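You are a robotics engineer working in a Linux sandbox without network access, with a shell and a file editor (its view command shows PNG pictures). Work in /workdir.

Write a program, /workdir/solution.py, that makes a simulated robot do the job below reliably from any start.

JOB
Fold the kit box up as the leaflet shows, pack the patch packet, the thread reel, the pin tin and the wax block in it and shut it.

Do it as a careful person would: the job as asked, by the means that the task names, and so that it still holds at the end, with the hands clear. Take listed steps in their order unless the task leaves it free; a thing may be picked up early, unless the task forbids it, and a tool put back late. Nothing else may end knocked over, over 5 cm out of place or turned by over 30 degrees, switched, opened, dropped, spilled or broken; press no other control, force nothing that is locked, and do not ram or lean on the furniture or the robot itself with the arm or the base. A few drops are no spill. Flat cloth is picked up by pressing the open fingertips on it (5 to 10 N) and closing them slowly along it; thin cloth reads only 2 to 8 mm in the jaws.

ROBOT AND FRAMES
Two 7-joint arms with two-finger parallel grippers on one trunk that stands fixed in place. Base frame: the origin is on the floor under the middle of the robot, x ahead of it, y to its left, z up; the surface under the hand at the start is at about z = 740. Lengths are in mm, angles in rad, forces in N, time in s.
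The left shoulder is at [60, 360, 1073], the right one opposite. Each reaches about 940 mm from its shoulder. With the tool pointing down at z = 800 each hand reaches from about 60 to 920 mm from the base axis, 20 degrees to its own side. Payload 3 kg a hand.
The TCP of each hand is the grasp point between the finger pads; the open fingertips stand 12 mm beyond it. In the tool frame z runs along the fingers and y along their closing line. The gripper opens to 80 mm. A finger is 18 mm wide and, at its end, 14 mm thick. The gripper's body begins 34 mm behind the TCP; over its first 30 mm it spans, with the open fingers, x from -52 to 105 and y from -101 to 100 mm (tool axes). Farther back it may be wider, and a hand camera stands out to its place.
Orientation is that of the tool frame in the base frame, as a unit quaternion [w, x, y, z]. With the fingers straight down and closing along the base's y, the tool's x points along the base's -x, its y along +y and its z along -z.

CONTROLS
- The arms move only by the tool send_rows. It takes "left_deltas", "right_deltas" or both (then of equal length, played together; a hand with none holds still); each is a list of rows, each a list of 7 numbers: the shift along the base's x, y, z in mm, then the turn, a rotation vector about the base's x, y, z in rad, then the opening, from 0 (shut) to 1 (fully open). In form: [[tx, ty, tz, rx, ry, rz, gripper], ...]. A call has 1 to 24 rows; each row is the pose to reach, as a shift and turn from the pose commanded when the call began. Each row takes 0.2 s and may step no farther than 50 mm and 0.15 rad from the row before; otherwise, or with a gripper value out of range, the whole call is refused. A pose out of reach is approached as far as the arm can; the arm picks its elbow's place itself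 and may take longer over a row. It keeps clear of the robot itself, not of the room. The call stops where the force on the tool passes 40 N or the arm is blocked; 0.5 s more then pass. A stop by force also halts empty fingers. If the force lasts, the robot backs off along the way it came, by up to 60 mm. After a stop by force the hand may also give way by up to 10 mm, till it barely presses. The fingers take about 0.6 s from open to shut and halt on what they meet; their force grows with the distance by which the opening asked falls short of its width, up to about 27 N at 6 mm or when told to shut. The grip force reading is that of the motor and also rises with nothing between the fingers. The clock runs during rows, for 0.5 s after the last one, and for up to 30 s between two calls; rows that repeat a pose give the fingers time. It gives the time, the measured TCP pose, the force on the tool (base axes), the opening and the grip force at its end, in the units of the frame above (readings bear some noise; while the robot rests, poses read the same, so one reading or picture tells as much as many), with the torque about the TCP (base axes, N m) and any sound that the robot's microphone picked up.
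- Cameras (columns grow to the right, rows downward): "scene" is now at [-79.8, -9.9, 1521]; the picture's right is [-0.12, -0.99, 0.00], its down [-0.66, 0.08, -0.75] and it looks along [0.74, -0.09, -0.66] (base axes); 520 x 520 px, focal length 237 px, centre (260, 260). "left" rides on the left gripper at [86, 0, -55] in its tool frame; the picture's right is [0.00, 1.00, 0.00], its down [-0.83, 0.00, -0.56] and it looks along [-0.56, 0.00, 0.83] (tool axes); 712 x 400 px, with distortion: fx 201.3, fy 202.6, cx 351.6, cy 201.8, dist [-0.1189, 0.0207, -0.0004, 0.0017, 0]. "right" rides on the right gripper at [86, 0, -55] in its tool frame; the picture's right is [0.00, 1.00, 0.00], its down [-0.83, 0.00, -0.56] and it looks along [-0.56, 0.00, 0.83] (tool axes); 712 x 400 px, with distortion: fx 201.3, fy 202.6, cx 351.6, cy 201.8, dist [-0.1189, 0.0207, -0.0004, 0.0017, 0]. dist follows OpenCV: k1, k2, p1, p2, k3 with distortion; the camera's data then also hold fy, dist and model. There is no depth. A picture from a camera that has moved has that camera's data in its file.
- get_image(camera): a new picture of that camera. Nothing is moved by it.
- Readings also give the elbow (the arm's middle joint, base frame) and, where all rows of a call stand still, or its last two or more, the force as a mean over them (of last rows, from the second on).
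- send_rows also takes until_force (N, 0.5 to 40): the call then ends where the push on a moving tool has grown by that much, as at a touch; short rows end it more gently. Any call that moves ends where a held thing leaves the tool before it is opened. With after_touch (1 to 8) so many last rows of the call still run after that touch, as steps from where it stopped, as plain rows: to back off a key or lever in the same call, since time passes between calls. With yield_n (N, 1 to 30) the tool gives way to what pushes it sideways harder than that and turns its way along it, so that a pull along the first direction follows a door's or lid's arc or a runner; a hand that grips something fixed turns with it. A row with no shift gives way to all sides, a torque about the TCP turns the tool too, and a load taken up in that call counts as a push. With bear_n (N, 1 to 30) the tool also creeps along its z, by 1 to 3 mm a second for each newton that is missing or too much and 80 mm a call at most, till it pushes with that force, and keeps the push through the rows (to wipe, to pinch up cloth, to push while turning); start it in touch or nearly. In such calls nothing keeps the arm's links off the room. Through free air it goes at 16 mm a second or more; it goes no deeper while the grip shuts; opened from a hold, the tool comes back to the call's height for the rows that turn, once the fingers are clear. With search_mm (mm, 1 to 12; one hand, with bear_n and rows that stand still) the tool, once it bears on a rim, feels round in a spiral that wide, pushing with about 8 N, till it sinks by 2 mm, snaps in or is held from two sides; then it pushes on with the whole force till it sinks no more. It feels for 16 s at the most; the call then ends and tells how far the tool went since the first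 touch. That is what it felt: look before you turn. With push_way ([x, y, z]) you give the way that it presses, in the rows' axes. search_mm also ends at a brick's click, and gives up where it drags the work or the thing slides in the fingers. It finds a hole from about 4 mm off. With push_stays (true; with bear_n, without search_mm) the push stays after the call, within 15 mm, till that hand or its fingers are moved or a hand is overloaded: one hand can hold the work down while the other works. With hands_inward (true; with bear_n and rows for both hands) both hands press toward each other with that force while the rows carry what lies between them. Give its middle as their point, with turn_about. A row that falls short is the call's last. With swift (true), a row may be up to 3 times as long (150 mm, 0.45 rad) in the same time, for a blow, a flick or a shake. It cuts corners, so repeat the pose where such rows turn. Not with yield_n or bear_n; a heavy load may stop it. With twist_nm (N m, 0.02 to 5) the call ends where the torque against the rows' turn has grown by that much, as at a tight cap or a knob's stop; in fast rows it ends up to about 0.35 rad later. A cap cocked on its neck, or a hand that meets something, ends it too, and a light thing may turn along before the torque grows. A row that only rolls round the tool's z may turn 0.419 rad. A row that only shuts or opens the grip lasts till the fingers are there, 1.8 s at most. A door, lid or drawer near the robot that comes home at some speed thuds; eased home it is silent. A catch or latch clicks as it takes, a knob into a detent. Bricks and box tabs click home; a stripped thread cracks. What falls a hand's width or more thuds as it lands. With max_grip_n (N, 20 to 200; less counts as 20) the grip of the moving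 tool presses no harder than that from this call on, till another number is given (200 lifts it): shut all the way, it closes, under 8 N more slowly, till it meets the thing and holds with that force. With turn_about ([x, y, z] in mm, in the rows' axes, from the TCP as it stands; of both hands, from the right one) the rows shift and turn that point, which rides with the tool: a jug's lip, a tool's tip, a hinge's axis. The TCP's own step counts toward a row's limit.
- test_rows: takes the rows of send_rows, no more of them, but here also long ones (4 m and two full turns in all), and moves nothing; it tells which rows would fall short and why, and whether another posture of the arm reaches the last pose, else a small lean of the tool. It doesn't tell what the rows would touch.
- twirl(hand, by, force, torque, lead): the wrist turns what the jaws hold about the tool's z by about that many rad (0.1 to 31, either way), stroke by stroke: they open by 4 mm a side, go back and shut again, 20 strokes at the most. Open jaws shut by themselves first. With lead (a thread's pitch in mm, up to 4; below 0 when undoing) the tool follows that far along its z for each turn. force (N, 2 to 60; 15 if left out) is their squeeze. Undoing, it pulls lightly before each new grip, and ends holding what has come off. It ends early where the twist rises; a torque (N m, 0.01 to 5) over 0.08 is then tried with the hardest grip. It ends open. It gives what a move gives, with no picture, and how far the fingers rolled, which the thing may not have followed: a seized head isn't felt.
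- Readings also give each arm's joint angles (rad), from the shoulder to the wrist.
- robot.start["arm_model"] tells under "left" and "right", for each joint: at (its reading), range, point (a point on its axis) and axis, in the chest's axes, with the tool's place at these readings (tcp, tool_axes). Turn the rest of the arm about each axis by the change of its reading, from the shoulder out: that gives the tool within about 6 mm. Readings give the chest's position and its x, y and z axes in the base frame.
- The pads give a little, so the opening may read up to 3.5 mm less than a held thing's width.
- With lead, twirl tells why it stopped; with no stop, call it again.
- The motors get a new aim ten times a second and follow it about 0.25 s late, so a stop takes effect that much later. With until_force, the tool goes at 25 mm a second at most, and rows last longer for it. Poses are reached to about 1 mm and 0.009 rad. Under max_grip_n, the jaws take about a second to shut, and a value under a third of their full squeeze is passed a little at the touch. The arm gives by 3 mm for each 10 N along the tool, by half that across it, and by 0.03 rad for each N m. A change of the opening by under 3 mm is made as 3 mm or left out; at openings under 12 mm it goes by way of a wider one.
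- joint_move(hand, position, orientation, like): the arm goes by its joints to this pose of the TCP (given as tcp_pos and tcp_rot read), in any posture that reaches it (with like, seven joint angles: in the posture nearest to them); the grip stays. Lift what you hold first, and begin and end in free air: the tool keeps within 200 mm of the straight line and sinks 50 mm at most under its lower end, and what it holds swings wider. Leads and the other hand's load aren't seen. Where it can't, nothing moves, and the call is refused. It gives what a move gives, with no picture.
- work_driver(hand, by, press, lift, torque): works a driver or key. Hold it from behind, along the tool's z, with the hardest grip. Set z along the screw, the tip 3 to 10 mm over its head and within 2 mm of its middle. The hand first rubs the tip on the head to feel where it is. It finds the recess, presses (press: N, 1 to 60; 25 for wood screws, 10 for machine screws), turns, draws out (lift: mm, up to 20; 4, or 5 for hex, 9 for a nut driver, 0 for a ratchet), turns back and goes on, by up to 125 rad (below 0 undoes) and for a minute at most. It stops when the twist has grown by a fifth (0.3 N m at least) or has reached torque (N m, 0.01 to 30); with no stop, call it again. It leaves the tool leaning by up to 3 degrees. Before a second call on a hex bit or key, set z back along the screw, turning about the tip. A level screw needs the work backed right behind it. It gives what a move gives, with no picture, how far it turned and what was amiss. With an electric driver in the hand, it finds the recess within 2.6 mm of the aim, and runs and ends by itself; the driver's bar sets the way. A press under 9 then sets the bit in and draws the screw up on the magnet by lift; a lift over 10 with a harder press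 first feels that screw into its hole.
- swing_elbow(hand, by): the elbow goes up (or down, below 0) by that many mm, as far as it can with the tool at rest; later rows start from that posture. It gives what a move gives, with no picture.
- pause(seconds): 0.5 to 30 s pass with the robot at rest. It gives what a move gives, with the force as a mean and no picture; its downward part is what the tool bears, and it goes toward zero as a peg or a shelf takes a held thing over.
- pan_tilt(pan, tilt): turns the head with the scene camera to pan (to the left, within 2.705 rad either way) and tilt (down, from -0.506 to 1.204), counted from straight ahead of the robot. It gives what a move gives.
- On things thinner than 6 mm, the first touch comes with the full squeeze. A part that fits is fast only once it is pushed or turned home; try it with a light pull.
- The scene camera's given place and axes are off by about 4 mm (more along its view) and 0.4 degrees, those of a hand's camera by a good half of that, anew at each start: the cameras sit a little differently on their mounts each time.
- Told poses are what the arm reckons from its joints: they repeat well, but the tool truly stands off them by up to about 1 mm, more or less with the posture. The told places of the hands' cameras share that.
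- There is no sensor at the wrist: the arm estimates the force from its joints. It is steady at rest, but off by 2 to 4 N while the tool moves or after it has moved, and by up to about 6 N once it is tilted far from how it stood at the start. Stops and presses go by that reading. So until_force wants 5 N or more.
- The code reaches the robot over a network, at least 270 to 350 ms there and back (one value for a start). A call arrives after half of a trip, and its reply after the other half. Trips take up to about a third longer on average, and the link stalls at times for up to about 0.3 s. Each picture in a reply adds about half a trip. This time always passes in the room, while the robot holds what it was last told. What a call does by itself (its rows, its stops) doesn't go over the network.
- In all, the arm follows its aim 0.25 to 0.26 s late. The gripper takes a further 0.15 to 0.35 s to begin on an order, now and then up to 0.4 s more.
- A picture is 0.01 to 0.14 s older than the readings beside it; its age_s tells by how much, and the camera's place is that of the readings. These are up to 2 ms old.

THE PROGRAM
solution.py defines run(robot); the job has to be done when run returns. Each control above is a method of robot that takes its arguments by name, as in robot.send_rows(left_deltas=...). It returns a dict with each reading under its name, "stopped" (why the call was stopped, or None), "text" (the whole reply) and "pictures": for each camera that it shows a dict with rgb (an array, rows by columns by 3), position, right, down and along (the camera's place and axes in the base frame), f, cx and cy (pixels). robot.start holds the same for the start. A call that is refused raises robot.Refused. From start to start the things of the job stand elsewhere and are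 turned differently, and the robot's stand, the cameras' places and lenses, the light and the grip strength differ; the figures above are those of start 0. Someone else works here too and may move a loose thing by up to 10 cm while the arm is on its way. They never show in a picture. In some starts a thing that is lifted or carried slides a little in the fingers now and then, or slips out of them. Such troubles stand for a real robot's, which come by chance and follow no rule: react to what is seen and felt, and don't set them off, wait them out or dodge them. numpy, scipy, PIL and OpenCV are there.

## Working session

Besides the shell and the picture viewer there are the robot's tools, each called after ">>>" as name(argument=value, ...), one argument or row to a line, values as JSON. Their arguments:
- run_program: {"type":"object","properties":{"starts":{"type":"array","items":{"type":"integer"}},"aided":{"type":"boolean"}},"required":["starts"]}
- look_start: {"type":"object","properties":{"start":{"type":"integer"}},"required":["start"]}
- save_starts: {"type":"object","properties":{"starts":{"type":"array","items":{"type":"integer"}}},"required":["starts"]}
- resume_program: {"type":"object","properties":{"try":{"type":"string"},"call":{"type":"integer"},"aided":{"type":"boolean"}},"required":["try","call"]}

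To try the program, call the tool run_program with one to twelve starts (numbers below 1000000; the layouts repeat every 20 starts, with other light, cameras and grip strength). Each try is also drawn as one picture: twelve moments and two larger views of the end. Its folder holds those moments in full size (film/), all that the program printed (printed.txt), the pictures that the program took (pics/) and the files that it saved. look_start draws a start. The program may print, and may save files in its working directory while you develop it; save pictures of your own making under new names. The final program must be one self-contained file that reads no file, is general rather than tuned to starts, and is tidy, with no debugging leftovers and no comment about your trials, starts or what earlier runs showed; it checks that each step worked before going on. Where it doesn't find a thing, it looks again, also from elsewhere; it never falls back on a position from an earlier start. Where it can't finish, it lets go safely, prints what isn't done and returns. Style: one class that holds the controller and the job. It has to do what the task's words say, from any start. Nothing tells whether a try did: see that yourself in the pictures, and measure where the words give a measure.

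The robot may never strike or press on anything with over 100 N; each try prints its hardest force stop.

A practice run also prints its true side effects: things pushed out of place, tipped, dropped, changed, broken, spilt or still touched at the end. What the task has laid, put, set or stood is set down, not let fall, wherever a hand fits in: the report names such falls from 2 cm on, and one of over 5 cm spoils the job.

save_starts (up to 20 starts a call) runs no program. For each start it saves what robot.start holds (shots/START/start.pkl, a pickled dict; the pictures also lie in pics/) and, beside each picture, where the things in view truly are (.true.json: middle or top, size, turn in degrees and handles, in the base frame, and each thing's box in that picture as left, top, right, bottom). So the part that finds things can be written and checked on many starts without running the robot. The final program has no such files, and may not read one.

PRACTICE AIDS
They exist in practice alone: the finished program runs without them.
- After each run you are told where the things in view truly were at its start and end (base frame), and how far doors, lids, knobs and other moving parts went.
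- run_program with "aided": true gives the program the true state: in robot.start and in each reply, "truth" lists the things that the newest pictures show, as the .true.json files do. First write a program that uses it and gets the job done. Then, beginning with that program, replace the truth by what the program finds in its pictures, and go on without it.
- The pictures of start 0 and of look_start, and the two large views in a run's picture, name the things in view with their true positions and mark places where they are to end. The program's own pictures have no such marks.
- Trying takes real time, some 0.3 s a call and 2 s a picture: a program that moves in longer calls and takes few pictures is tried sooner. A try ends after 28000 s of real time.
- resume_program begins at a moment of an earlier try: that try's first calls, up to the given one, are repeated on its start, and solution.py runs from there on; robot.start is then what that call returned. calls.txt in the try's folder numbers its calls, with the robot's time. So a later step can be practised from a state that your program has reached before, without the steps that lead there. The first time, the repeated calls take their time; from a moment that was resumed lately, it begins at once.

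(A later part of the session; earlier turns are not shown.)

View /workdir/v/a.png

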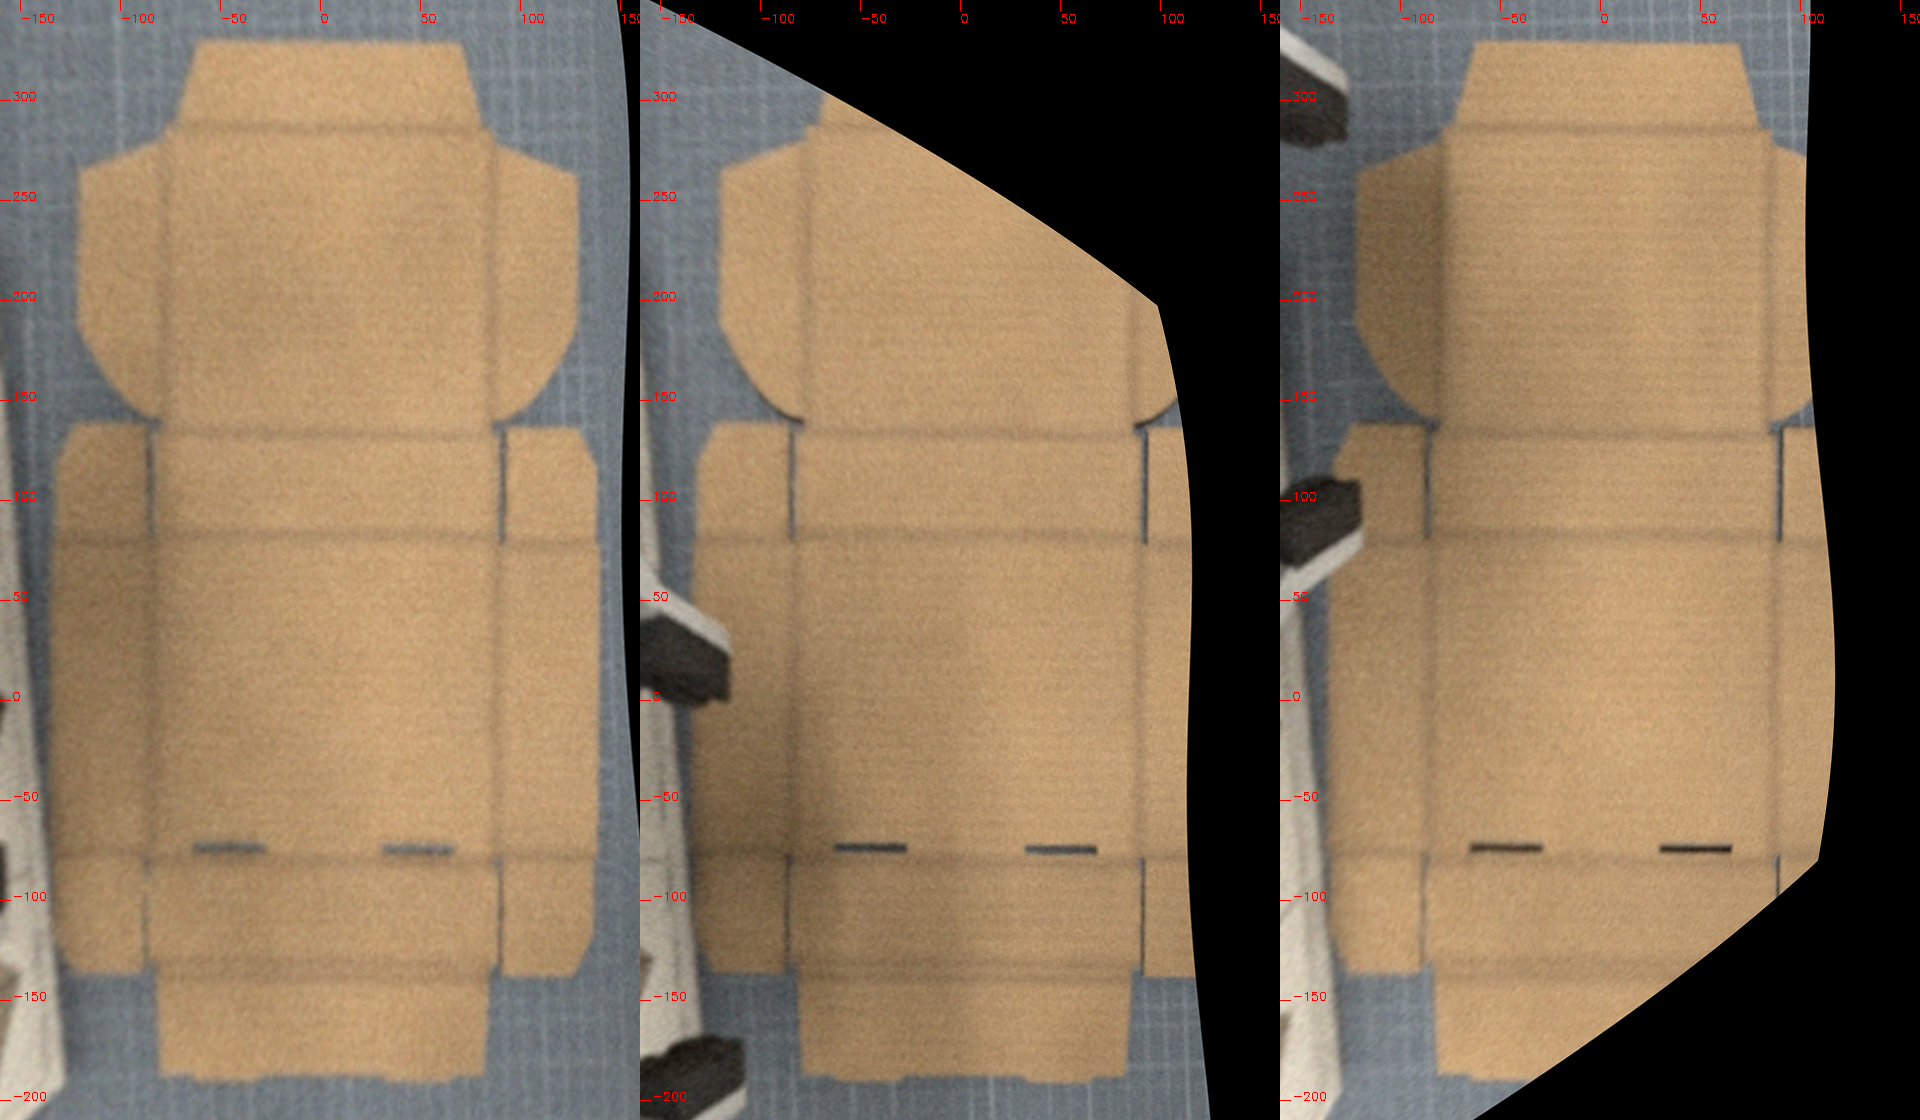

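```bash
cd /workdir; cat > base.py <<'E'
import numpy as np, pickle, time
from scipy.spatial.transform import Rotation as Rot
np.set_printoptions(precision=1,suppress=True,linewidth=200)
def q2R(q): return Rot.from_quat([q[1],q[2],q[3],q[0]]).as_matrix()
DOWN=np.diag([-1.,1,-1])
def rv(v): return Rot.from_rotvec(v).as_matrix()
def Rx(d): return rv([np.radians(d),0,0])
def Ry(d): return rv([0,np.radians(d),0])
def Rz(d): return rv([0,0,np.radians(d)])
def A(*a): return np.array(a,float)
class C:
    def __init__(s,robot):
        s.robot=robot; s.r=robot.start; s.cmd={}; s.T={}
        for h in ('left','right'):
            s.cmd[h]=[np.array(s.r[h+'_tcp_pos']),q2R(s.r[h+'_tcp_rot']),s.r[h+'_width']]
        s.truth(s.r)
    def truth(s,r):
        for t in r.get('truth',[]): s.T[t['name']]=t
        s.last=r.get('truth',[])
    def frame(s):
        b=s.T['kit box']; s.o=A(b['centre'][0],b['centre'][1],740); s.B=Rz(b['yaw'])
    def P(s,x,y,z): return s.o+s.B@A(x,y,z)
    def pos(s,h): return np.array(s.r[h+'_tcp_pos'])
    def rot(s,h): return q2R(s.r[h+'_tcp_rot'])
    def F(s,h): return np.array(s.r[h+'_contact_force'])
    def show(s,tag=''):
        out=[]
        for t in s.last:
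            if t['name']=='kit box': out.append(f"box{t['centre']} y{t['yaw']} t{t['tilt']}")
            elif 'now' in t and t['name'].startswith('kit'): out.append(f"{t['name'][8:]}={t['now']:.0f}")
        print('   TRUTH',tag,'; '.join(out))
    def pic(s,c,tag=''):
        r=s.robot.get_image(camera=c); s.truth(r); s.show(tag+' '+c); return r['pictures'][c]
    def path(s,h,wps,v,w):
        p0,R0,g0=s.cmd[h]; out=[]
        for p,R,g in wps:
            p=p0 if p is None else np.array(p,float); R=R0 if R is None else R; g=g0 if g is None else g
            d=p-p0; a=Rot.from_matrix(R@R0.T).as_rotvec()
            n=max(1,int(np.ceil(max(np.linalg.norm(d)/v,np.linalg.norm(a)/w)-1e-6)))
            for k in range(1,n+1): out.append((p0+d*k/n,rv(a*k/n)@R0,g0+(g-g0)*k/n))
            p0,R0,g0=p,R,g
        return out
    def move(s,v=40,w=0.14,tag='',left=None,right=None,**kw):
        P={h:s.path(h,x,v,w) for h,x in (('left',left),('right',right)) if x is not None}
        n=max(len(p) for p in P.values())
        for h in P: P[h]+= [P[h][-1]]*(n-len(P[h]))
        for i in range(0,n,24):
            args={}
            for h in P:
                p0,R0,_=s.cmd[h]
                args[h+'_deltas']=[[float(x) for x in (*(p-p0),*Rot.from_matrix(R@R0.T).as_rotvec(),np.clip(g/80,0,1))] for p,R,g in P[h][i:i+24]]
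            r=s.robot.send_rows(**args,**kw); s.r=r; s.truth(r)
            for h in P:
                s.cmd[h]=list(P[h][i:i+24][-1])
                if r['stopped'] or 'bear_n' in kw:
                    s.cmd[h][0]=s.pos(h); s.cmd[h][1]=s.rot(h)
                print(f"{tag} t={r['t']} {h} box{s.B.T@(s.pos(h)-s.o)} err{s.B.T@(s.pos(h)-s.cmd[h][0])} F{s.B.T@s.F(h)} w={r[h+'_width']} gf={r[h+'_grasp_force']} q={np.array(r[h+'_joint angles'])} stop={r['stopped']}")
            extra=[k for k in r if not (k.startswith(('left','right','chest','head')) or k in('stopped','text','t','truth','pictures'))]
            if extra: print('    EXTRA',{k:r[k] for k in extra})
            if r['stopped']: break
        return r
E
cat > e1.py <<'E'
def run(robot):
    c=C(robot); c.frame()
    # hand picture
    c.move(left=[([560,120,950],Rx(-50)@Rz(-90)@DOWN,80)],right=[([560,-130,900],DOWN,80)])
    c.pic('left')
    c.move(right=[([560,-130,900],Rz(90)@DOWN,0)])
    c.pic('left')
    # one-hand lift of the near (right) side: closing line along box X
    R=Rz(90)@DOWN
    c.move(left=[([500,120,860],Rx(-30)@Rz(-90)@DOWN,80)],right=[(c.P(102,0,60),R,80)])
    c.move(right=[(c.P(102,0,20),R,80)])
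    c.move(right=[(c.P(102,0,8),R,80)],until_force=6,v=2,tag='touch')
    print(c.r['text'])
    c.pic('left'); c.pic('right')
    c.move(right=[(None,None,80)],tag='hold')
    c.move(right=[(c.P(102,0,40),R,80)],tag='up')
E
cat base.py e1.py > solution.py
```

```text
(no output)
```

>>> run_program(
  starts=[6],
  aided=true,
)

```text
start 6: the program ran to its end; ended at 16 s after 11 calls; force stops 0; side effects: none; picture: runs/003_start6/film.png
truly, at the start (base frame, mm): kit box middle [559.0, -195.0, 741.0], turned -180.0 degrees; patch packet middle [662.0, 205.0, 750.0], turned 136.0 degrees; kit box inside top [559.0, -197.0, 743.0], turned -180.0 degrees; thread reel middle [769.0, 146.0, 754.0], turned 178.0 degrees; pin tin middle [583.0, 79.0, 749.0], turned 34.0 degrees; wax block middle [483.0, 57.0, 749.0], turned 143.0 degrees; kit box inner wall middle [558.0, -30.0, 741.0], turned to -0.0 degrees (shut 90.0, open 0.0); kit box back wall middle [559.0, -302.0, 741.0], turned to -0.0 degrees (shut 90.0, open 0.0); folded teal t-shirt middle [444.0, 436.0, 791.0], turned -90.0 degrees; kit box wall top middle [558.0, -59.0, 741.0], turned to -0.0 degrees (shut 90.0, open 0.0); kit box right side middle [447.0, -195.0, 741.0], turned to 0.0 degrees (shut 90.0, open 0.0); kit box right back ear middle [447.0, -302.0, 741.0], turned to 0.0 degrees (shut 90.0, open 0.0); folded teal t-shirt middle [446.0, 442.0, 771.0], turned -89.0 degrees; kit box left side middle [671.0, -195.0, 741.0], turned to 0.0 degrees (shut 90.0, open 0.0); kit box left back ear middle [671.0, -301.0, 741.0], turned to 0.0 degrees (shut 90.0, open 0.0); kit box right front ear middle [446.0, -88.0, 741.0], turned to -0.0 degrees (shut 90.0, open 0.0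)
truly, at the end (base frame, mm): kit box middle [559.0, -195.0, 742.0], turned -180.0 degrees; patch packet middle [662.0, 205.0, 750.0], turned 136.0 degrees; kit box inside top [559.0, -197.0, 743.0], turned -180.0 degrees; thread reel middle [769.0, 146.0, 754.0], turned 178.0 degrees; pin tin middle [583.0, 79.0, 749.0], turned 34.0 degrees; wax block middle [483.0, 57.0, 749.0], turned 143.0 degrees; kit box right side middle [447.0, -195.0, 742.0], turned to 0.0 degrees (shut 90.0, open 0.0); kit box right back ear middle [447.0, -302.0, 742.0], turned to 0.0 degrees (shut 90.0, open 0.0); kit box right front ear middle [446.0, -88.0, 742.0], turned to 0.0 degrees (shut 90.0, open 0.0); kit box front wall middle [558.0, -88.0, 742.0], turned to 0.0 degrees (shut 90.0, open 0.0); kit box back wall middle [559.0, -302.0, 741.0], turned to -0.0 degrees (shut 90.0, open 0.0); kit box wall top middle [558.0, -59.0, 742.0], turned to -0.0 degrees (shut 90.0, open 0.0); kit box inner wall middle [558.0, -30.0, 742.0], turned to -0.0 degrees (shut 90.0, open 0.0); kit box right lid wing middle [458.0, -408.0, 741.0], turned to 0.0 degrees (shut 90.0, open 0.0); kit box left side middle [671.0, -195.0, 741.0], turned to -0.0 degrees (shut 90.0, open 0.0); kit box lid middle [560.0, -404.0, 741.0], turned to 0.0 degrees (shut 90.0, open 0.0)
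truly, parts that move: kit box inner wall turns from 90 (shut) to 0 (open) degrees: -0 at the start, -0 to -0 on the way, -0 at the end; kit box back wall turns from 90 (shut) to 0 (open) degrees: -0 at the start, -0 to -0 on the way, -0 at the end; kit box wall top turns from 90 (shut) to 0 (open) degrees: -0 at the start, -0 to -0 on the way, -0 at the end; kit box right side turns from 90 (shut) to 0 (open) degrees: 0 at the start, 0 to 0 on the way, 0 at the end; kit box right back ear turns from 90 (shut) to 0 (open) degrees: 0 at the start, 0 to 0 on the way, 0 at the end; kit box left side turns from 90 (shut) to 0 (open) degrees: 0 at the start, 0 to 0 on the way, -0 at the end; kit box left back ear turns from 90 (shut) to 0 (open) degrees: 0 at the start, 0 to 0 on the way, 0 at the end; kit box right front ear turns from 90 (shut) to 0 (open) degrees: -0 at the start, -0 to -0 on the way, 0 at the end
.5  121. ] err[ 0.2 -0.5  1. ] F[-2.4  0.2  1. ] w=80.2 gf=0.0 q=[ 0.5  0.2 -0.   2.4  1.1  0.5 -2.1] stop=None
 t=9.6 right box[102.6  -0.   59.7] err[ 0.6 -0.  -0.3] F[ 1.1  1.2 -0.5] w=79.4 gf=0.1 q=[ 0.   0.3  0.3  2.6 -0.3  0.3 -0.9] stop=None
 t=10.7 right box[101.8  -0.3  20.2] err[-0.2 -0.3  0.2] F[ 0.4 -0.1 -1. ] w=79.4 gf=0.0 q=[ 0.1  0.4  0.2  2.6 -0.4  0.2 -0.9] stop=None
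touch t=12.5 right box[101.8   0.4  15.3] err[0. 0. 0.] F[ 1.2 -0.2  1.8] w=79.4 gf=0.0 q=[ 0.1  0.4  0.2  2.6 -0.4  0.2 -0.9] stop=stopped in row 5 (right hand): the force on the tool changed by as much as was asked; the commanded pose now lies on the row's line, as far along as the tool got
    EXTRA {'stopped in row 5 (right hand)': "the force on the tool changed by as much as was asked; the commanded pose now lies on the row's line, as far along as the tool got"}
t: 12.5
left_tcp_pos: [499.8, 120.5, 860.5]
left_tcp_rot: [0.184, 0.683, 0.683, -0.182]
left_contact_force: [-0.1, 1.2, -0.3]
left_torque: [-0.1, 0.09, -0.09]
left_width: 80.2
left_grasp_force: 0.0
left_joint angles: [0.485, 0.227, -0.035, 2.424, 1.136, 0.525, -2.133]
left_elbow: [194.9, 291.9, 1362.1]
right_tcp_pos: [457.2, -195.4, 755.3]
right_tcp_rot: [0.0, 0.708, -0.707, 0.002]
right_contact_force: [-1.2, 0.2, 1.8]
right_torque: [-0.22, 0.01, -0.07]
right_width: 79.4
right_grasp_force: 0.0
right_joint angles: [0.141, 0.426, 0.166, 2.56, -0.431, 0.173, -0.855]
right_elbow: [260.9, -317.9, 1327.1]
right joints allow a turn about the tool's z of: [4.014, -3.316]
chest position: [0.1, -0.3, 1073.0]
chest axes: [[1.0, 0.0, 0.0], [0.0, 1.0, 0.0], [0.0, 0.0, 1.0]]
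head pan, tilt: [0.017, 0.819]
stopped in row 5 (right hand): the force on the tool changed by as much as was asked; the commanded pose now lies on the row's line, as far along as the tool got
   TRUTH  left box[559.0, -195.0, 742.0] y-180.0 t0; right side=0; right back ear=0; right front ear=0; back wall=-0; front wall=0; wall top=-0; inner wall=-0; right lid wing=0; left side=-0; lid=0
   TRUTH  right box[559.0, -195.0, 742.0] y-180.0 t0; right side=0; right back ear=0; right front ear=0; back wall=-0; front wall=0; wall top=-0; inner wall=-0; right lid wing=0; left side=-0; lid=0
hold t=14.7 right box[101.8   0.4  15.4] err[0.  0.  0.1] F[ 0.9 -0.5  1.1] w=79.4 gf=0.0 q=[ 0.1  0.4  0.2  2.6 -0.4  0.2 -0.9] stop=None
up t=15.7 right box[102.9   0.2  39.7] err[ 0.9  0.2 -0.3] F[ 0.5  0.3 -1.2] w=79.4 gf=0.1 q=[ 0.1  0.3  0.2  2.6 -0.4  0.2 -0.9] stop=None
```

```bash
cd /workdir; cat > m.py <<'E'
import sys,glob,cv2,numpy as np,os
# montage: m.py [run] [cols] [scale] [picks]
runs=sorted(glob.glob('runs/*'))
a=sys.argv[1:]
run=runs[-1] if not a or a[0]=='-' else [r for r in runs if os.path.basename(r).startswith(a[0])][-1]
cols=int(a[1]) if len(a)>1 else 2; sc=float(a[2]) if len(a)>2 else 1
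fs=[f for f in sorted(glob.glob(run+'/pics/*.png')) if not os.path.basename(f).startswith('000')]
if len(a)>3:
    idx=[]
    for t in a[3].split(','):
        if ':' in t:
            i,j=t.split(':'); idx+=list(range(len(fs)))[int(i) if i else None:int(j) if j else None]
        else: idx.append(int(t))
    fs=[fs[i] for i in idx]
ims=[]
for f in fs:
    im=cv2.imread(f)
    if 'scene' in f: im=cv2.resize(im[160:360,82:438],(712,400),interpolation=cv2.INTER_CUBIC)
    else: im=im[::-1,::-1].copy()
    im=cv2.convertScaleAbs(im,alpha=1.25)
    im=cv2.resize(im,None,fx=sc,fy=sc,interpolation=cv2.INTER_AREA if sc<1 else cv2.INTER_CUBIC)
    cv2.putText(im,os.path.basename(f)[:-4],(5,15),0,.5,(0,0,255),1); ims.append(im)
while len(ims)%cols: ims.append(ims[0]*0)
cv2.imwrite('v/a.png',np.vstack([np.hstack(ims[i:i+cols]) for i in range(0,len(ims),cols)]))
print(run,len(fs))
E
python3 m.py; cat $(ls -d runs/* | tail -1)/printed.txt
```

```text
runs/003_start6 4
 t=3.4 left box[  -1.1 -315.2  210.5] err[-0.1 -0.2  0.5] F[-1.7 -1.2 -0.9] w=80.2 gf=0.1 q=[ 0.4  0.2 -0.1  2.3  1.3  0.9 -2.2] stop=None
 t=3.4 right box[ -0.7 -65.  160. ] err[ 0.3 -0.   0. ] F[ 0.6 -0.1  0.5] w=80.2 gf=0.0 q=[ 0.2  0.3  0.2  2.2 -0.1  0.7  0.5] stop=None
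   TRUTH  left box[559.0, -195.0, 741.0] y-180.0 t0; front wall=-0; wall top=-0; inner wall=-0; left front ear=-0; right front ear=-0; left side=0; right side=0; back wall=-0; left back ear=0; right back ear=0
 t=7.2 right box[ -0.7 -65.  160.1] err[ 0.3 -0.   0.1] F[ 1.2 -0.3  0. ] w=0.0 gf=30.6 q=[ 0.   0.3  0.4  2.2 -0.2  0.7 -1. ] stop=None
   TRUTH  left box[559.0, -195.0, 741.0] y-180.0 t0; front wall=-0; wall top=-0; inner wall=-0; left front ear=-0; right front ear=-0; left side=0; right side=0; back wall=-0; left back ear=0; right back ear=0
 t=9.6 left box[  59.2 -315.5  121. ] err[ 0.2 -0.5  1. ] F[-2.4  0.2  1. ] w=80.2 gf=0.0 q=[ 0.5  0.2 -0.   2.4  1.1  0.5 -2.1] stop=None
 t=9.6 right box[102.6  -0.   59.7] err[ 0.6 -0.  -0.3] F[ 1.1  1.2 -0.5] w=79.4 gf=0.1 q=[ 0.   0.3  0.3  2.6 -0.3  0.3 -0.9] stop=None
 t=10.7 right box[101.8  -0.3  20.2] err[-0.2 -0.3  0.2] F[ 0.4 -0.1 -1. ] w=79.4 gf=0.0 q=[ 0.1  0.4  0.2  2.6 -0.4  0.2 -0.9] stop=None
touch t=12.5 right box[101.8   0.4  15.3] err[0. 0. 0.] F[ 1.2 -0.2  1.8] w=79.4 gf=0.0 q=[ 0.1  0.4  0.2  2.6 -0.4  0.2 -0.9] stop=stopped in row 5 (right hand): the force on the tool changed by as much as was asked; the commanded pose now lies on the row's line, as far along as the tool got
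    EXTRA {'stopped in row 5 (right hand)': "the force on the tool changed by as much as was asked; the commanded pose now lies on the row's line, as far along as the tool got"}
t: 12.5
left_tcp_pos: [499.8, 120.5, 860.5]
left_tcp_rot: [0.184, 0.683, 0.683, -0.182]
left_contact_force: [-0.1, 1.2, -0.3]
left_torque: [-0.1, 0.09, -0.09]
left_width: 80.2
left_grasp_force: 0.0
left_joint angles: [0.485, 0.227, -0.035, 2.424, 1.136, 0.525, -2.133]
left_elbow: [194.9, 291.9, 1362.1]
right_tcp_pos: [457.2, -195.4, 755.3]
right_tcp_rot: [0.0, 0.708, -0.707, 0.002]
right_contact_force: [-1.2, 0.2, 1.8]
right_torque: [-0.22, 0.01, -0.07]
right_width: 79.4
right_grasp_force: 0.0
right_joint angles: [0.141, 0.426, 0.166, 2.56, -0.431, 0.173, -0.855]
right_elbow: [260.9, -317.9, 1327.1]
right joints allow a turn about the tool's z of: [4.014, -3.316]
chest position: [0.1, -0.3, 1073.0]
chest axes: [[1.0, 0.0, 0.0], [0.0, 1.0, 0.0], [0.0, 0.0, 1.0]]
head pan, tilt: [0.017, 0.819]
stopped in row 5 (right hand): the force on the tool changed by as much as was asked; the commanded pose now lies on the row's line, as far along as the tool got
   TRUTH  left box[559.0, -195.0, 742.0] y-180.0 t0; right side=0; right back ear=0; right front ear=0; back wall=-0; front wall=0; wall top=-0; inner wall=-0; right lid wing=0; left side=-0; lid=0
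   TRUTH  right box[559.0, -195.0, 742.0] y-180.0 t0; right side=0; right back ear=0; right front ear=0; back wall=-0; front wall=0; wall top=-0; inner wall=-0; right lid wing=0; left side=-0; lid=0
hold t=14.7 right box[101.8   0.4  15.4] err[0.  0.  0.1] F[ 0.9 -0.5  1.1] w=79.4 gf=0.0 q=[ 0.1  0.4  0.2  2.6 -0.4  0.2 -0.9] stop=None
up t=15.7 right box[102.9   0.2  39.7] err[ 0.9  0.2 -0.3] F[ 0.5  0.3 -1.2] w=79.4 gf=0.1 q=[ 0.1  0.3  0.2  2.6 -0.4  0.2 -0.9] stop=None
```

View /workdir/v/a.png

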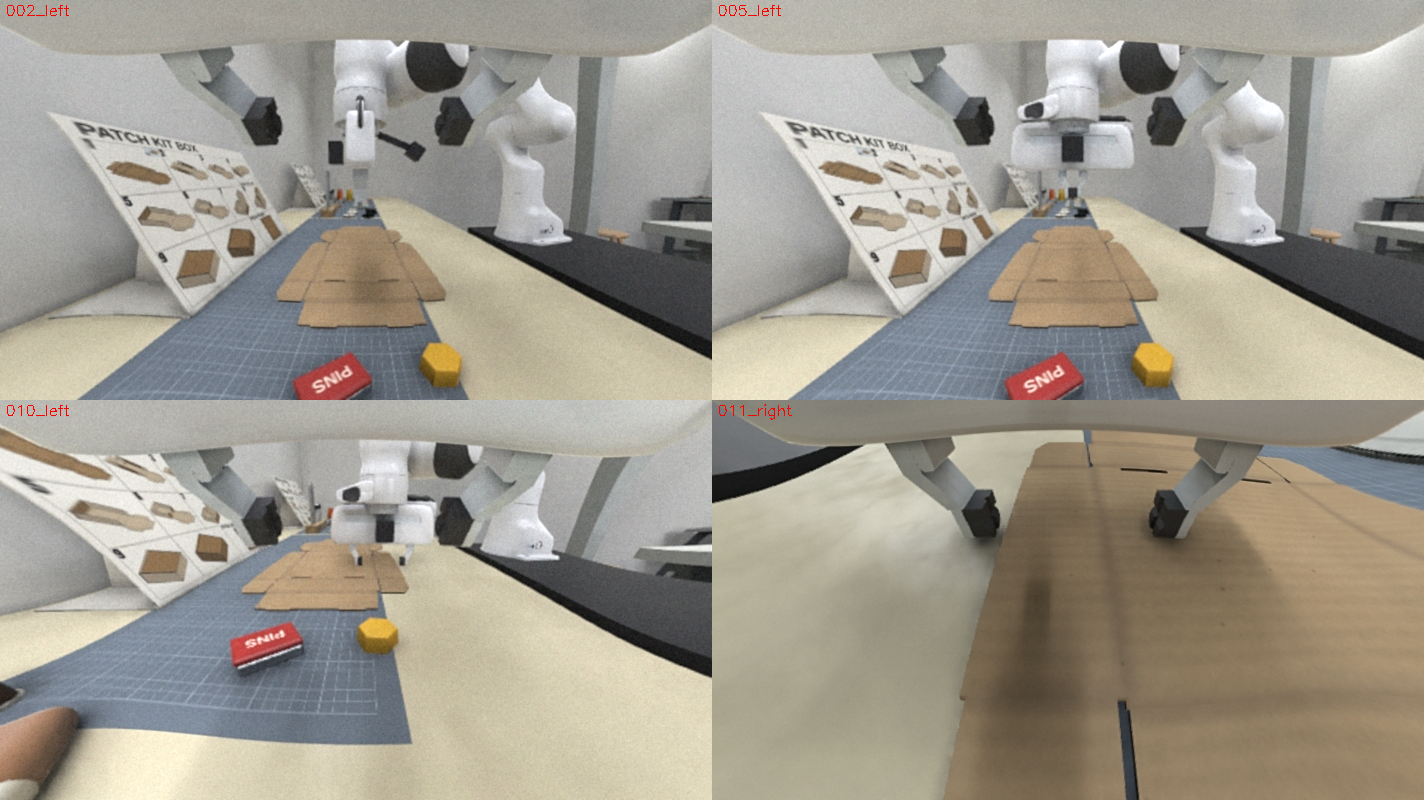

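```bash
cd /workdir; python3 - <<'E'
s=open('base.py').read()
s=s.replace("class C:","LOG=open('log.txt','w')\ndef print(*a): LOG.write(' '.join(str(x) for x in a)+'\\n'); LOG.flush()\nclass C:")
s=s.replace("""stop={r['stopped']}")""","""stop={(r['stopped'] or '')[:60]}")""").replace("if not (k.startswith(('left','right','chest','head'))","if not (k.startswith(('left','right','chest','head','stopped'))")
s=s.replace(""" q={np.array(r[h+'_joint angles'])}""","")
open('base.py','w').write(s)
E
cat > e1.py <<'E'
def run(robot):
    c=C(robot); c.frame()
    c.move(left=[([500,120,860],Rx(-30)@Rz(-90)@DOWN,80)])
    R0=Rz(90)@DOWN
    # tip calibration on the bare table, near the robot
    for name,R,g in [('roll',Ry(a)@R0,g) for g in (80,0) for a in (0,10,20,30)]+[('pitch',Rx(a)@R0,0) for a in (15,30,45,60)]:
        z=R[:,2]; y=R[:,1]; x=R[:,0]
        low=12*abs(z[2])+(g/2+14)*abs(y[2])+9*abs(x[2])
        p=A(400,-50,740+low)
        c.move(right=[(p+A(0,0,12),R,g),(p+A(0,0,4),R,g)])
        c.move(right=[(p-A(0,0,9),R,g)],until_force=6,v=1.5)
        print('CAL',name,g,np.degrees(np.arccos(-z[2])).round(),'dz',(c.pos('right')-p)[2].round(2),c.F('right'))
        c.move(right=[(p+A(0,0,25),R,g)])
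    c.move(right=[(c.P(102,0,60),R0,80)])
    def pose(a,phi,w,press):
        # inner fingertip's pad edge at box X=86.5-a on the card
        R=Ry(phi)@R0
        n=c.B@A(1,0,0); z=R[:,2]; y=R[:,1]*np.sign(R[:,1]@n)
        tip=c.P(86.5-a,0,3-press)+A(0,0,12*np.sin(np.radians(abs(phi))))
        return (tip+y*w/2-z*12,R,w)
    c.move(right=[pose(24,-1.8,80,-4)])
    c.move(right=[pose(24,-1.8,80,2.5)],v=3,tag='press')
    c.move(right=[pose(24,-1.8,73,2.5)]*4,v=3,tag='squeeze')
    c.pic('right')
    for phi,w in ((5,73),(15,70),(25,66),(32,61)):
        c.move(right=[pose(24,phi,w,2.5)],v=3,w=0.04,tag=f'roll{phi}'); c.show()
        c.pic('right')
    c.move(right=[pose(24,32,80,2.5)]*3,v=3,w=0.04,tag=f'open'); c.show()
    c.pic('left')
    robot.pause(seconds=10)
    c.pic('left')
E
cat base.py e1.py > solution.py
cat > L <<'E'
#!/bin/bash
cat $(ls -d /workdir/runs/* | tail -1)/log.txt
E
chmod +x L
```

```text
(no output)
```

>>> run_program(
  starts=[6],
  aided=true,
)

```text
start 6: the program ran to its end; ended at 89 s after 54 calls; force stops 3, the hardest at 115 N; side effects: kit box is still touched; picture: runs/004_start6/film.png
truly, at the start (base frame, mm): kit box middle [559.0, -195.0, 741.0], turned -180.0 degrees; patch packet middle [662.0, 205.0, 750.0], turned 136.0 degrees; kit box inside top [559.0, -197.0, 743.0], turned -180.0 degrees; thread reel middle [769.0, 146.0, 754.0], turned 178.0 degrees; pin tin middle [583.0, 79.0, 749.0], turned 34.0 degrees; wax block middle [483.0, 57.0, 749.0], turned 143.0 degrees; kit box inner wall middle [558.0, -30.0, 741.0], turned to -0.0 degrees (shut 90.0, open 0.0); kit box back wall middle [559.0, -302.0, 741.0], turned to -0.0 degrees (shut 90.0, open 0.0); folded teal t-shirt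 middle [444.0, 436.0, 791.0], turned -90.0 degrees; kit box wall top middle [558.0, -59.0, 741.0], turned to -0.0 degrees (shut 90.0, open 0.0); kit box right side middle [447.0, -195.0, 741.0], turned to 0.0 degrees (shut 90.0, open 0.0); kit box right back ear middle [447.0, -302.0, 741.0], turned to 0.0 degrees (shut 90.0, open 0.0); folded teal t-shirt middle [446.0, 442.0, 771.0], turned -89.0 degrees; kit box left side middle [671.0, -195.0, 741.0], turned to 0.0 degrees (shut 90.0, open 0.0); kit box left back ear middle [671.0, -301.0, 741.0], turned to 0.0 degrees (shut 90.0, open 0.0); kit box right front ear middle [446.0, -88.0, 741.0], turned to -0.0 degrees (shut 90.0, open 0.0)
truly, at the end (base frame, mm): kit box middle [561.0, -194.0, 741.0], turned 180.0 degrees; patch packet middle [662.0, 205.0, 750.0], turned 136.0 degrees; kit box inside top [561.0, -196.0, 743.0], turned 180.0 degrees; thread reel middle [769.0, 146.0, 754.0], turned 178.0 degrees; pin tin middle [583.0, 79.0, 749.0], turned 34.0 degrees; wax block middle [483.0, 57.0, 749.0], turned 143.0 degrees; kit box right side middle [449.0, -194.0, 742.0], turned to 0.7 degrees (shut 90.0, open 0.0); kit box right back ear middle [449.0, -301.0, 742.0], turned to 0.0 degrees (shut 90.0, open 0.0); kit box right front ear middle [449.0, -86.0, 742.0], turned to 0.0 degrees (shut 90.0, open 0.0); kit box front wall middle [561.0, -87.0, 742.0], turned to 0.1 degrees (shut 90.0, open 0.0); kit box back wall middle [561.0, -301.0, 741.0], turned to 0.0 degrees (shut 90.0, open 0.0); kit box wall top middle [561.0, -58.0, 742.0], turned to 0.0 degrees (shut 90.0, open 0.0); kit box inner wall middle [561.0, -29.0, 742.0], turned to -0.0 degrees (shut 90.0, open 0.0); kit box left side middle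 [673.0, -194.0, 742.0], turned to 0.0 degrees (shut 90.0, open 0.0); kit box right lid wing middle [459.0, -406.0, 742.0], turned to 0.0 degrees (shut 90.0, open 0.0); kit box lid middle [561.0, -403.0, 741.0], turned to -0.0 degrees (shut 90.0, open 0.0)
truly, parts that move: kit box inner wall turns from 90 (shut) to 0 (open) degrees: -0 at the start, -0 to -0 on the way, -0 at the end; kit box back wall turns from 90 (shut) to 0 (open) degrees: -0 at the start, -0 to -0 on the way, 0 at the end; kit box wall top turns from 90 (shut) to 0 (open) degrees: -0 at the start, -0 to -0 on the way, 0 at the end; kit box right side turns from 90 (shut) to 0 (open) degrees: 0 at the start, 0 to 0.7 on the way, 0.7 at the end; kit box right back ear turns from 90 (shut) to 0 (open) degrees: 0 at the start, 0 to 0 on the way, 0 at the end; kit box left side turns from 90 (shut) to 0 (open) degrees: 0 at the start, 0 to 0 on the way, 0 at the end; kit box left back ear turns from 90 (shut) to 0 (open) degrees: 0 at the start, 0 to 0 on the way, 0 at the end; kit box right front ear turns from 90 (shut) to 0 (open) degrees: -0 at the start, -0 to -0 on the way, 0 at the end
```

```bash
cd /workdir; python3 m.py - 3 0.7; ./L | grep CAL; ./L | sed -n '/^press/,$p'
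```

```text
runs/004_start6 7
CAL roll 80 0.0 dz 3.3 [-0.7 -1.1 -0.2]
CAL roll 80 10.0 dz 2.91 [-0.6  0.5 -0.2]
CAL roll 80 20.0 dz 2.85 [-2.6 -1.4  1.8]
CAL roll 80 30.0 dz 3.31 [-1.1 -2.7  0.9]
CAL roll 0 0.0 dz 0.3 [-1.2 -1.2 -1. ]
CAL roll 0 10.0 dz 0.25 [-0.2 -0.9  0.4]
CAL roll 0 20.0 dz 0.24 [-0.5 -1.  -0.5]
CAL roll 0 30.0 dz 2.71 [-1.1 -0.5 -1.7]
CAL pitch 0 15.0 dz 0.28 [-1.5 -1.2  1.1]
CAL pitch 0 30.0 dz 0.01 [-1.2 -0.8  0.9]
CAL pitch 0 45.0 dz 12.75 [ 0.7 -1.  -0.7]
CAL pitch 0 60.0 dz 24.61 [-0.2 -0.9 -0.6]
press t=62.3 right box[103.   -0.2  14.2] err[ 0.1 -0.2  2.6] F[3.7 2.1 6.3] w=80.2 gf=0.0 stop=
    EXTRA {'stops so far': '3, the hardest at 115 N'}
squeeze t=64.1 right box[100.   -0.4  14.2] err[ 0.6 -0.4  2.5] F[5.4 0.4 5.9] w=73.0 gf=0.0 stop=
    EXTRA {'stops so far': '3, the hardest at 115 N'}
   TRUTH  right box[560.0, -195.0, 741.0] y-180.0 t0; right side=0; right back ear=0; right front ear=0; front wall=0; back wall=0; wall top=0; inner wall=-0; right lid wing=0; left side=0; lid=-0
roll5 t=66.1 right box[97.9 -0.8 18.7] err[ 0.1 -0.8  2. ] F[2.3 3.1 3.8] w=73.0 gf=0.0 stop=
    EXTRA {'stops so far': '3, the hardest at 115 N'}
   TRUTH  box[561.0, -195.0, 741.0] y180.0 t0; right side=1; right back ear=0; right front ear=0; front wall=0; back wall=0; wall top=0; inner wall=-0; left side=0; right lid wing=0; lid=-0
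   TRUTH  right box[561.0, -195.0, 741.0] y180.0 t0; right side=1; right back ear=0; right front ear=0; front wall=0; back wall=0; wall top=0; inner wall=-0; left side=0; right lid wing=0; lid=-0
roll15 t=69.0 right box[93.2 -1.1 26.8] err[-0.  -1.1  2.5] F[-0.1  2.3  2.8] w=69.5 gf=0.1 stop=
    EXTRA {'stops so far': '3, the hardest at 115 N'}
   TRUTH  box[560.0, -194.0, 741.0] y180.0 t0; right side=1; right back ear=0; right front ear=0; front wall=0; back wall=0; wall top=0; inner wall=-0; left side=0; right lid wing=0; lid=-0
   TRUTH  right box[560.0, -194.0, 741.0] y180.0 t0; right side=1; right back ear=0; right front ear=0; front wall=0; back wall=0; wall top=0; inner wall=-0; left side=0; right lid wing=0; lid=-0
roll25 t=71.5 right box[87.2 -1.3 33.4] err[-0.1 -1.3  3. ] F[1.5 0.8 4. ] w=66.1 gf=0.1 stop=
    EXTRA {'stops so far': '3, the hardest at 115 N'}
   TRUTH  box[560.0, -194.0, 741.0] y180.0 t0; right side=1; right back ear=0; right front ear=0; front wall=0; back wall=0; wall top=0; inner wall=-0; left side=0; right lid wing=0; left back ear=0
   TRUTH  right box[560.0, -194.0, 741.0] y180.0 t0; right side=1; right back ear=0; right front ear=0; front wall=0; back wall=0; wall top=0; inner wall=-0; left side=0; right lid wing=0; left back ear=0
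roll32 t=73.8 right box[82.2 -1.1 36. ] err[ 0.2 -1.1  2.8] F[2.3 2.4 7.1] w=61.6 gf=0.0 stop=
    EXTRA {'stops so far': '3, the hardest at 115 N'}
   TRUTH  box[559.0, -194.0, 741.0] y-180.0 t0; right side=1; right back ear=0; right front ear=0; front wall=0; back wall=0; wall top=0; inner wall=-0; left side=0; right lid wing=0; left back ear=0
   TRUTH  right box[559.0, -194.0, 741.0] y-180.0 t0; right side=1; right back ear=0; right front ear=0; front wall=0; back wall=0; wall top=0; inner wall=-0; left side=0; right lid wing=0; left back ear=0
open t=76.5 right box[88.2 -1.1 40.6] err[-1.9 -1.1  2.4] F[-3.7  1.1  4.7] w=79.8 gf=0.1 stop=
    EXTRA {'stops so far': '3, the hardest at 115 N'}
   TRUTH  box[561.0, -194.0, 741.0] y180.0 t0; right side=1; right back ear=0; right front ear=0; front wall=0; back wall=0; wall top=0; inner wall=-0; left side=0; right lid wing=0; lid=-0
   TRUTH  left box[561.0, -194.0, 741.0] y180.0 t0; right side=1; right back ear=0; right front ear=0; front wall=0; back wall=0; wall top=0; inner wall=-0; left side=0; right lid wing=0; lid=-0
   TRUTH  left box[561.0, -194.0, 741.0] y180.0 t0; right side=1; right back ear=0; right front ear=0; front wall=0; back wall=0; wall top=0; inner wall=-0; left side=0; right lid wing=0; lid=-0
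```

View /workdir/v/a.png

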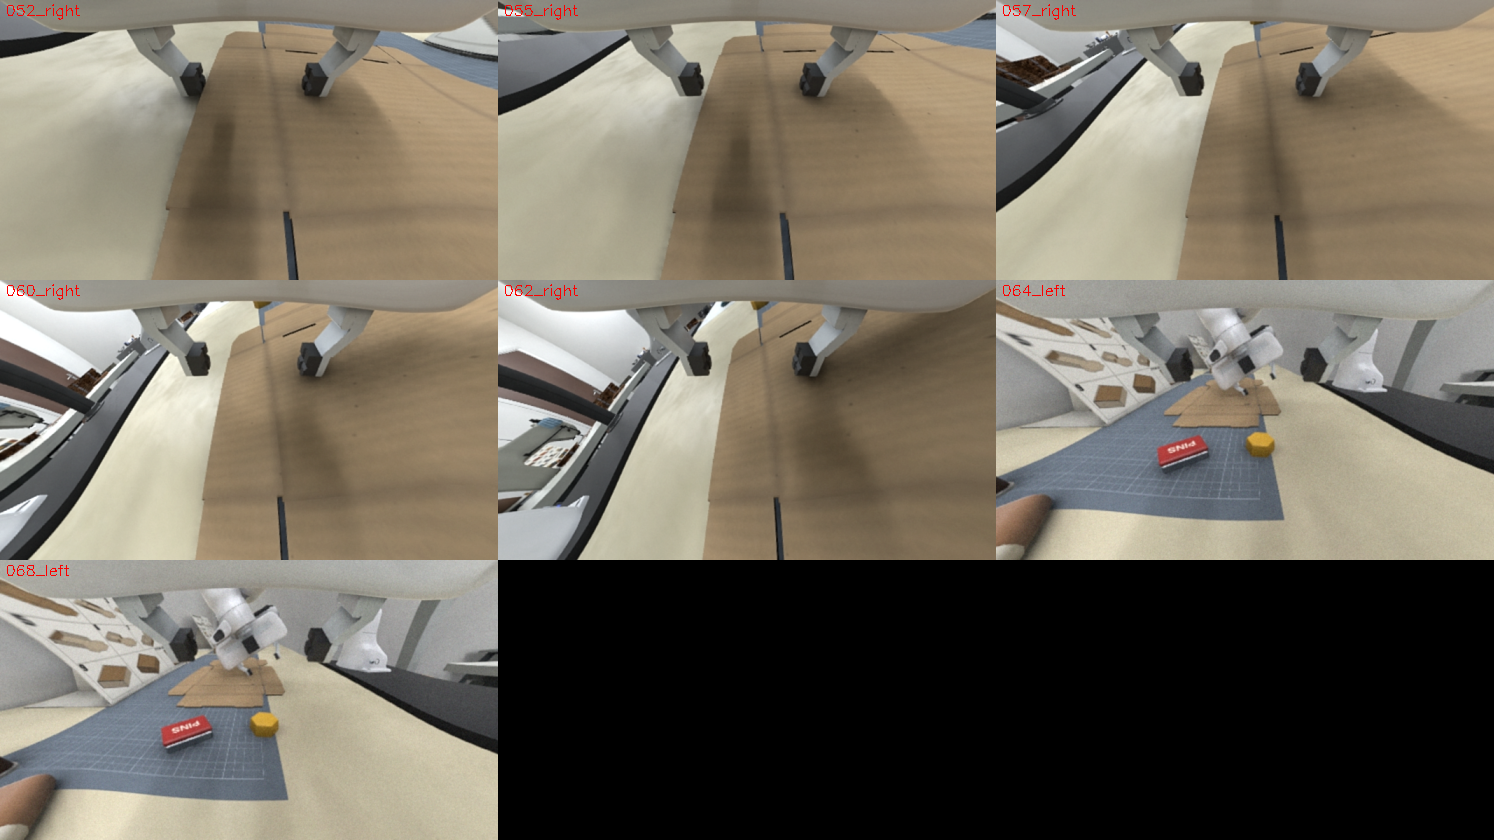

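```bash
cd /workdir; ./L | grep -v EXTRA | sed -n '40,54p' | cut -c1-170
python3 - <<'E'
s=open('base.py').read()
s=s.replace("'head','stopped'","'head','stopped','stops so'")
open('base.py','w').write(s)
E
cat > e1.py <<'E'
def run(robot):
    c=C(robot); c.frame()
    c.move(left=[([500,120,860],Rx(-30)@Rz(-90)@DOWN,80)])
    R0=Rz(90)@DOWN
    c.move(right=[(c.P(102,0,60),R0,80)])
    def pose(a,phi,w,press,Y=0):
        R=Ry(phi)@R0
        n=c.B@A(1,0,0); z=R[:,2]; y=R[:,1]*np.sign(R[:,1]@n)
        tip=c.P(86.5-a,Y,3-press)+A(0,0,14*max(0,np.sin(np.radians(phi))))
        return (tip+y*w/2-z*12,R,w)
    for press,w0 in ((3,69),(6,69),(6,64)):
        print('====',press,w0)
        c.pic('right'); c.frame()
        c.move(right=[pose(24,-2,80,-6)])
        c.move(right=[pose(24,-2,80,press)],v=3,tag='press')
        c.move(right=[pose(24,-2,w0,press)]+[pose(24,-2,w0,press)]*4,v=1,tag='squeeze')
        c.pic('right')
        for phi,dw in ((0,0),(2,0),(5,0),(15,3)):
            c.move(right=[pose(24,phi,w0-dw,press)],v=3,w=0.02,tag=f'roll{phi}'); c.show()
        c.pic('right')
        c.move(right=[pose(24,15,80,press)]*3,v=3,w=0.04,tag=f'open'); c.show()
        c.move(right=[pose(24,0,80,-40)],v=20,w=0.1,tag=f'up'); c.show()
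E
cat base.py e1.py > solution.py
```

```text
CAL pitch 0 30.0 dz 0.01 [-1.2 -0.8  0.9]
 t=48.7 right box[ 159.  -144.8   40. ] err[0.  0.2 0.1] F[0.9 0.6 0.6] w=0.0 gf=26.0 stop=
 t=50.2 right box[ 160.2 -145.3   28.2] err[0. 0. 0.] F[ 0.3  0.1 -0.7] w=3.8 gf=5.5 stop=stopped in row 3 (right hand): the force on the tool passed 
 t=51.8 right box[ 160.  -144.3   27.6] err[0. 0. 0.] F[-0.7  1.  -0.7] w=0.0 gf=0.1 stop=stopped in row 3 (right hand): the force on the tool changed
CAL pitch 0 45.0 dz 12.75 [ 0.7 -1.  -0.7]
 t=53.1 right box[ 158.5 -145.2   39.9] err[-0.5 -0.2  0.1] F[ 0.5  0.3 -0.8] w=0.0 gf=0.1 stop=
 t=54.4 right box[ 158.9 -145.3   38. ] err[0. 0. 0.] F[ 2.6  0.5 -1.1] w=0.0 gf=0.2 stop=stopped in row 2 (right hand): the force on the tool passed 
 t=55.7 right box[ 158.6 -145.2   38.4] err[0. 0. 0.] F[ 0.2  0.9 -0.6] w=0.0 gf=0.1 stop=stopped in row 2 (right hand): the force on the tool changed
CAL pitch 0 60.0 dz 24.61 [-0.2 -0.9 -0.6]
 t=57.2 right box[ 157.5 -140.4   48.2] err[0. 0. 0.] F[ 2.5  4.2 -5.1] w=0.0 gf=0.1 stop=stopped in row 2 (right hand): the force on the tool passed 
 t=59.5 right box[102.9  -0.7  60.5] err[ 0.9 -0.7  0.5] F[ 0.9 -0.  -2.1] w=80.2 gf=0.0 stop=
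 t=60.8 right box[103.3  -0.6  18.8] err[ 0.4 -0.6  0.7] F[ 0.3  0.2 -0.4] w=80.2 gf=0.0 stop=
press t=62.3 right box[103.   -0.2  14.2] err[ 0.1 -0.2  2.6] F[3.7 2.1 6.3] w=80.2 gf=0.0 stop=
squeeze t=64.1 right box[100.   -0.4  14.2] err[ 0.6 -0.4  2.5] F[5.4 0.4 5.9] w=73.0 gf=0.0 stop=
   TRUTH  right box[560.0, -195.0, 741.0] y-180.0 t0; right side=0; right back ear=0; right front ear=0; front wall=0; back wall=0; wall top=0; inner wall=-0; right lid w
```

>>> run_program(
  starts=[6],
  aided=true,
)

```text
start 6: the program ran to its end; ended at 58 s after 38 calls; force stops 2, the hardest at 45 N; side effects: none; picture: runs/005_start6/film.png
truly, at the start (base frame, mm): kit box middle [559.0, -195.0, 741.0], turned -180.0 degrees; patch packet middle [662.0, 205.0, 750.0], turned 136.0 degrees; kit box inside top [559.0, -197.0, 743.0], turned -180.0 degrees; thread reel middle [769.0, 146.0, 754.0], turned 178.0 degrees; pin tin middle [583.0, 79.0, 749.0], turned 34.0 degrees; wax block middle [483.0, 57.0, 749.0], turned 143.0 degrees; kit box inner wall middle [558.0, -30.0, 741.0], turned to -0.0 degrees (shut 90.0, open 0.0); kit box back wall middle [559.0, -302.0, 741.0], turned to -0.0 degrees (shut 90.0, open 0.0); folded teal t-shirt middle [444.0, 436.0, 791.0], turned -90.0 degrees; kit box wall top middle [558.0, -59.0, 741.0], turned to -0.0 degrees (shut 90.0, open 0.0); kit box right side middle [447.0, -195.0, 741.0], turned to 0.0 degrees (shut 90.0, open 0.0); kit box right back ear middle [447.0, -302.0, 741.0], turned to 0.0 degrees (shut 90.0, open 0.0); folded teal t-shirt middle [446.0, 442.0, 771.0], turned -89.0 degrees; kit box left side middle [671.0, -195.0, 741.0], turned to 0.0 degrees (shut 90.0, open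 0.0); kit box left back ear middle [671.0, -301.0, 741.0], turned to 0.0 degrees (shut 90.0, open 0.0); kit box right front ear middle [446.0, -88.0, 741.0], turned to -0.0 degrees (shut 90.0, open 0.0)
truly, at the end (base frame, mm): kit box middle [586.0, -195.0, 742.0], turned 180.0 degrees; patch packet middle [662.0, 205.0, 750.0], turned 136.0 degrees; kit box inside top [586.0, -196.0, 743.0], turned 180.0 degrees; thread reel middle [769.0, 146.0, 754.0], turned 178.0 degrees; pin tin middle [583.0, 79.0, 749.0], turned 34.0 degrees; wax block middle [483.0, 57.0, 749.0], turned 143.0 degrees; kit box right side middle [474.0, -194.0, 742.0], turned to 1.0 degrees (shut 90.0, open 0.0); kit box right back ear middle [474.0, -301.0, 742.0], turned to 0.0 degrees (shut 90.0, open 0.0); kit box right front ear middle [474.0, -87.0, 742.0], turned to 0.0 degrees (shut 90.0, open 0.0); kit box back wall middle [586.0, -302.0, 742.0], turned to -0.0 degrees (shut 90.0, open 0.0); kit box front wall middle [586.0, -87.0, 742.0], turned to 0.1 degrees (shut 90.0, open 0.0); kit box wall top middle [586.0, -59.0, 742.0], turned to -0.0 degrees (shut 90.0, open 0.0); kit box inner wall middle [587.0, -30.0, 742.0], turned to -0.0 degrees (shut 90.0, open 0.0); kit box right lid wing middle [484.0, -407.0, 742.0], turned to 0.0 degrees (shut 90.0, open 0.0); kit box left side middle [698.0, -195.0, 742.0], turned to 0.0 degrees (shut 90.0, open 0.0); kit box lid middle [586.0, -404.0, 741.0], turned to 0.0 degrees (shut 90.0, open 0.0)
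truly, parts that move: kit box inner wall turns from 90 (shut) to 0 (open) degrees: -0 at the start, -0 to -0 on the way, -0 at the end; kit box back wall turns from 90 (shut) to 0 (open) degrees: -0 at the start, -0 to -0 on the way, -0 at the end; kit box wall top turns from 90 (shut) to 0 (open) degrees: -0 at the start, -0 to -0 on the way, -0 at the end; kit box right side turns from 90 (shut) to 0 (open) degrees: 0 at the start, 0 to 7.6 on the way, 1 at the end; kit box right back ear turns from 90 (shut) to 0 (open) degrees: 0 at the start, 0 to 0 on the way, 0 at the end; kit box left side turns from 90 (shut) to 0 (open) degrees: 0 at the start, 0 to 0 on the way, 0 at the end; kit box left back ear turns from 90 (shut) to 0 (open) degrees: 0 at the start, 0 to 0 on the way, 0 at the end; kit box right front ear turns from 90 (shut) to 0 (open) degrees: -0 at the start, -0 to -0 on the way, 0 at the end
```

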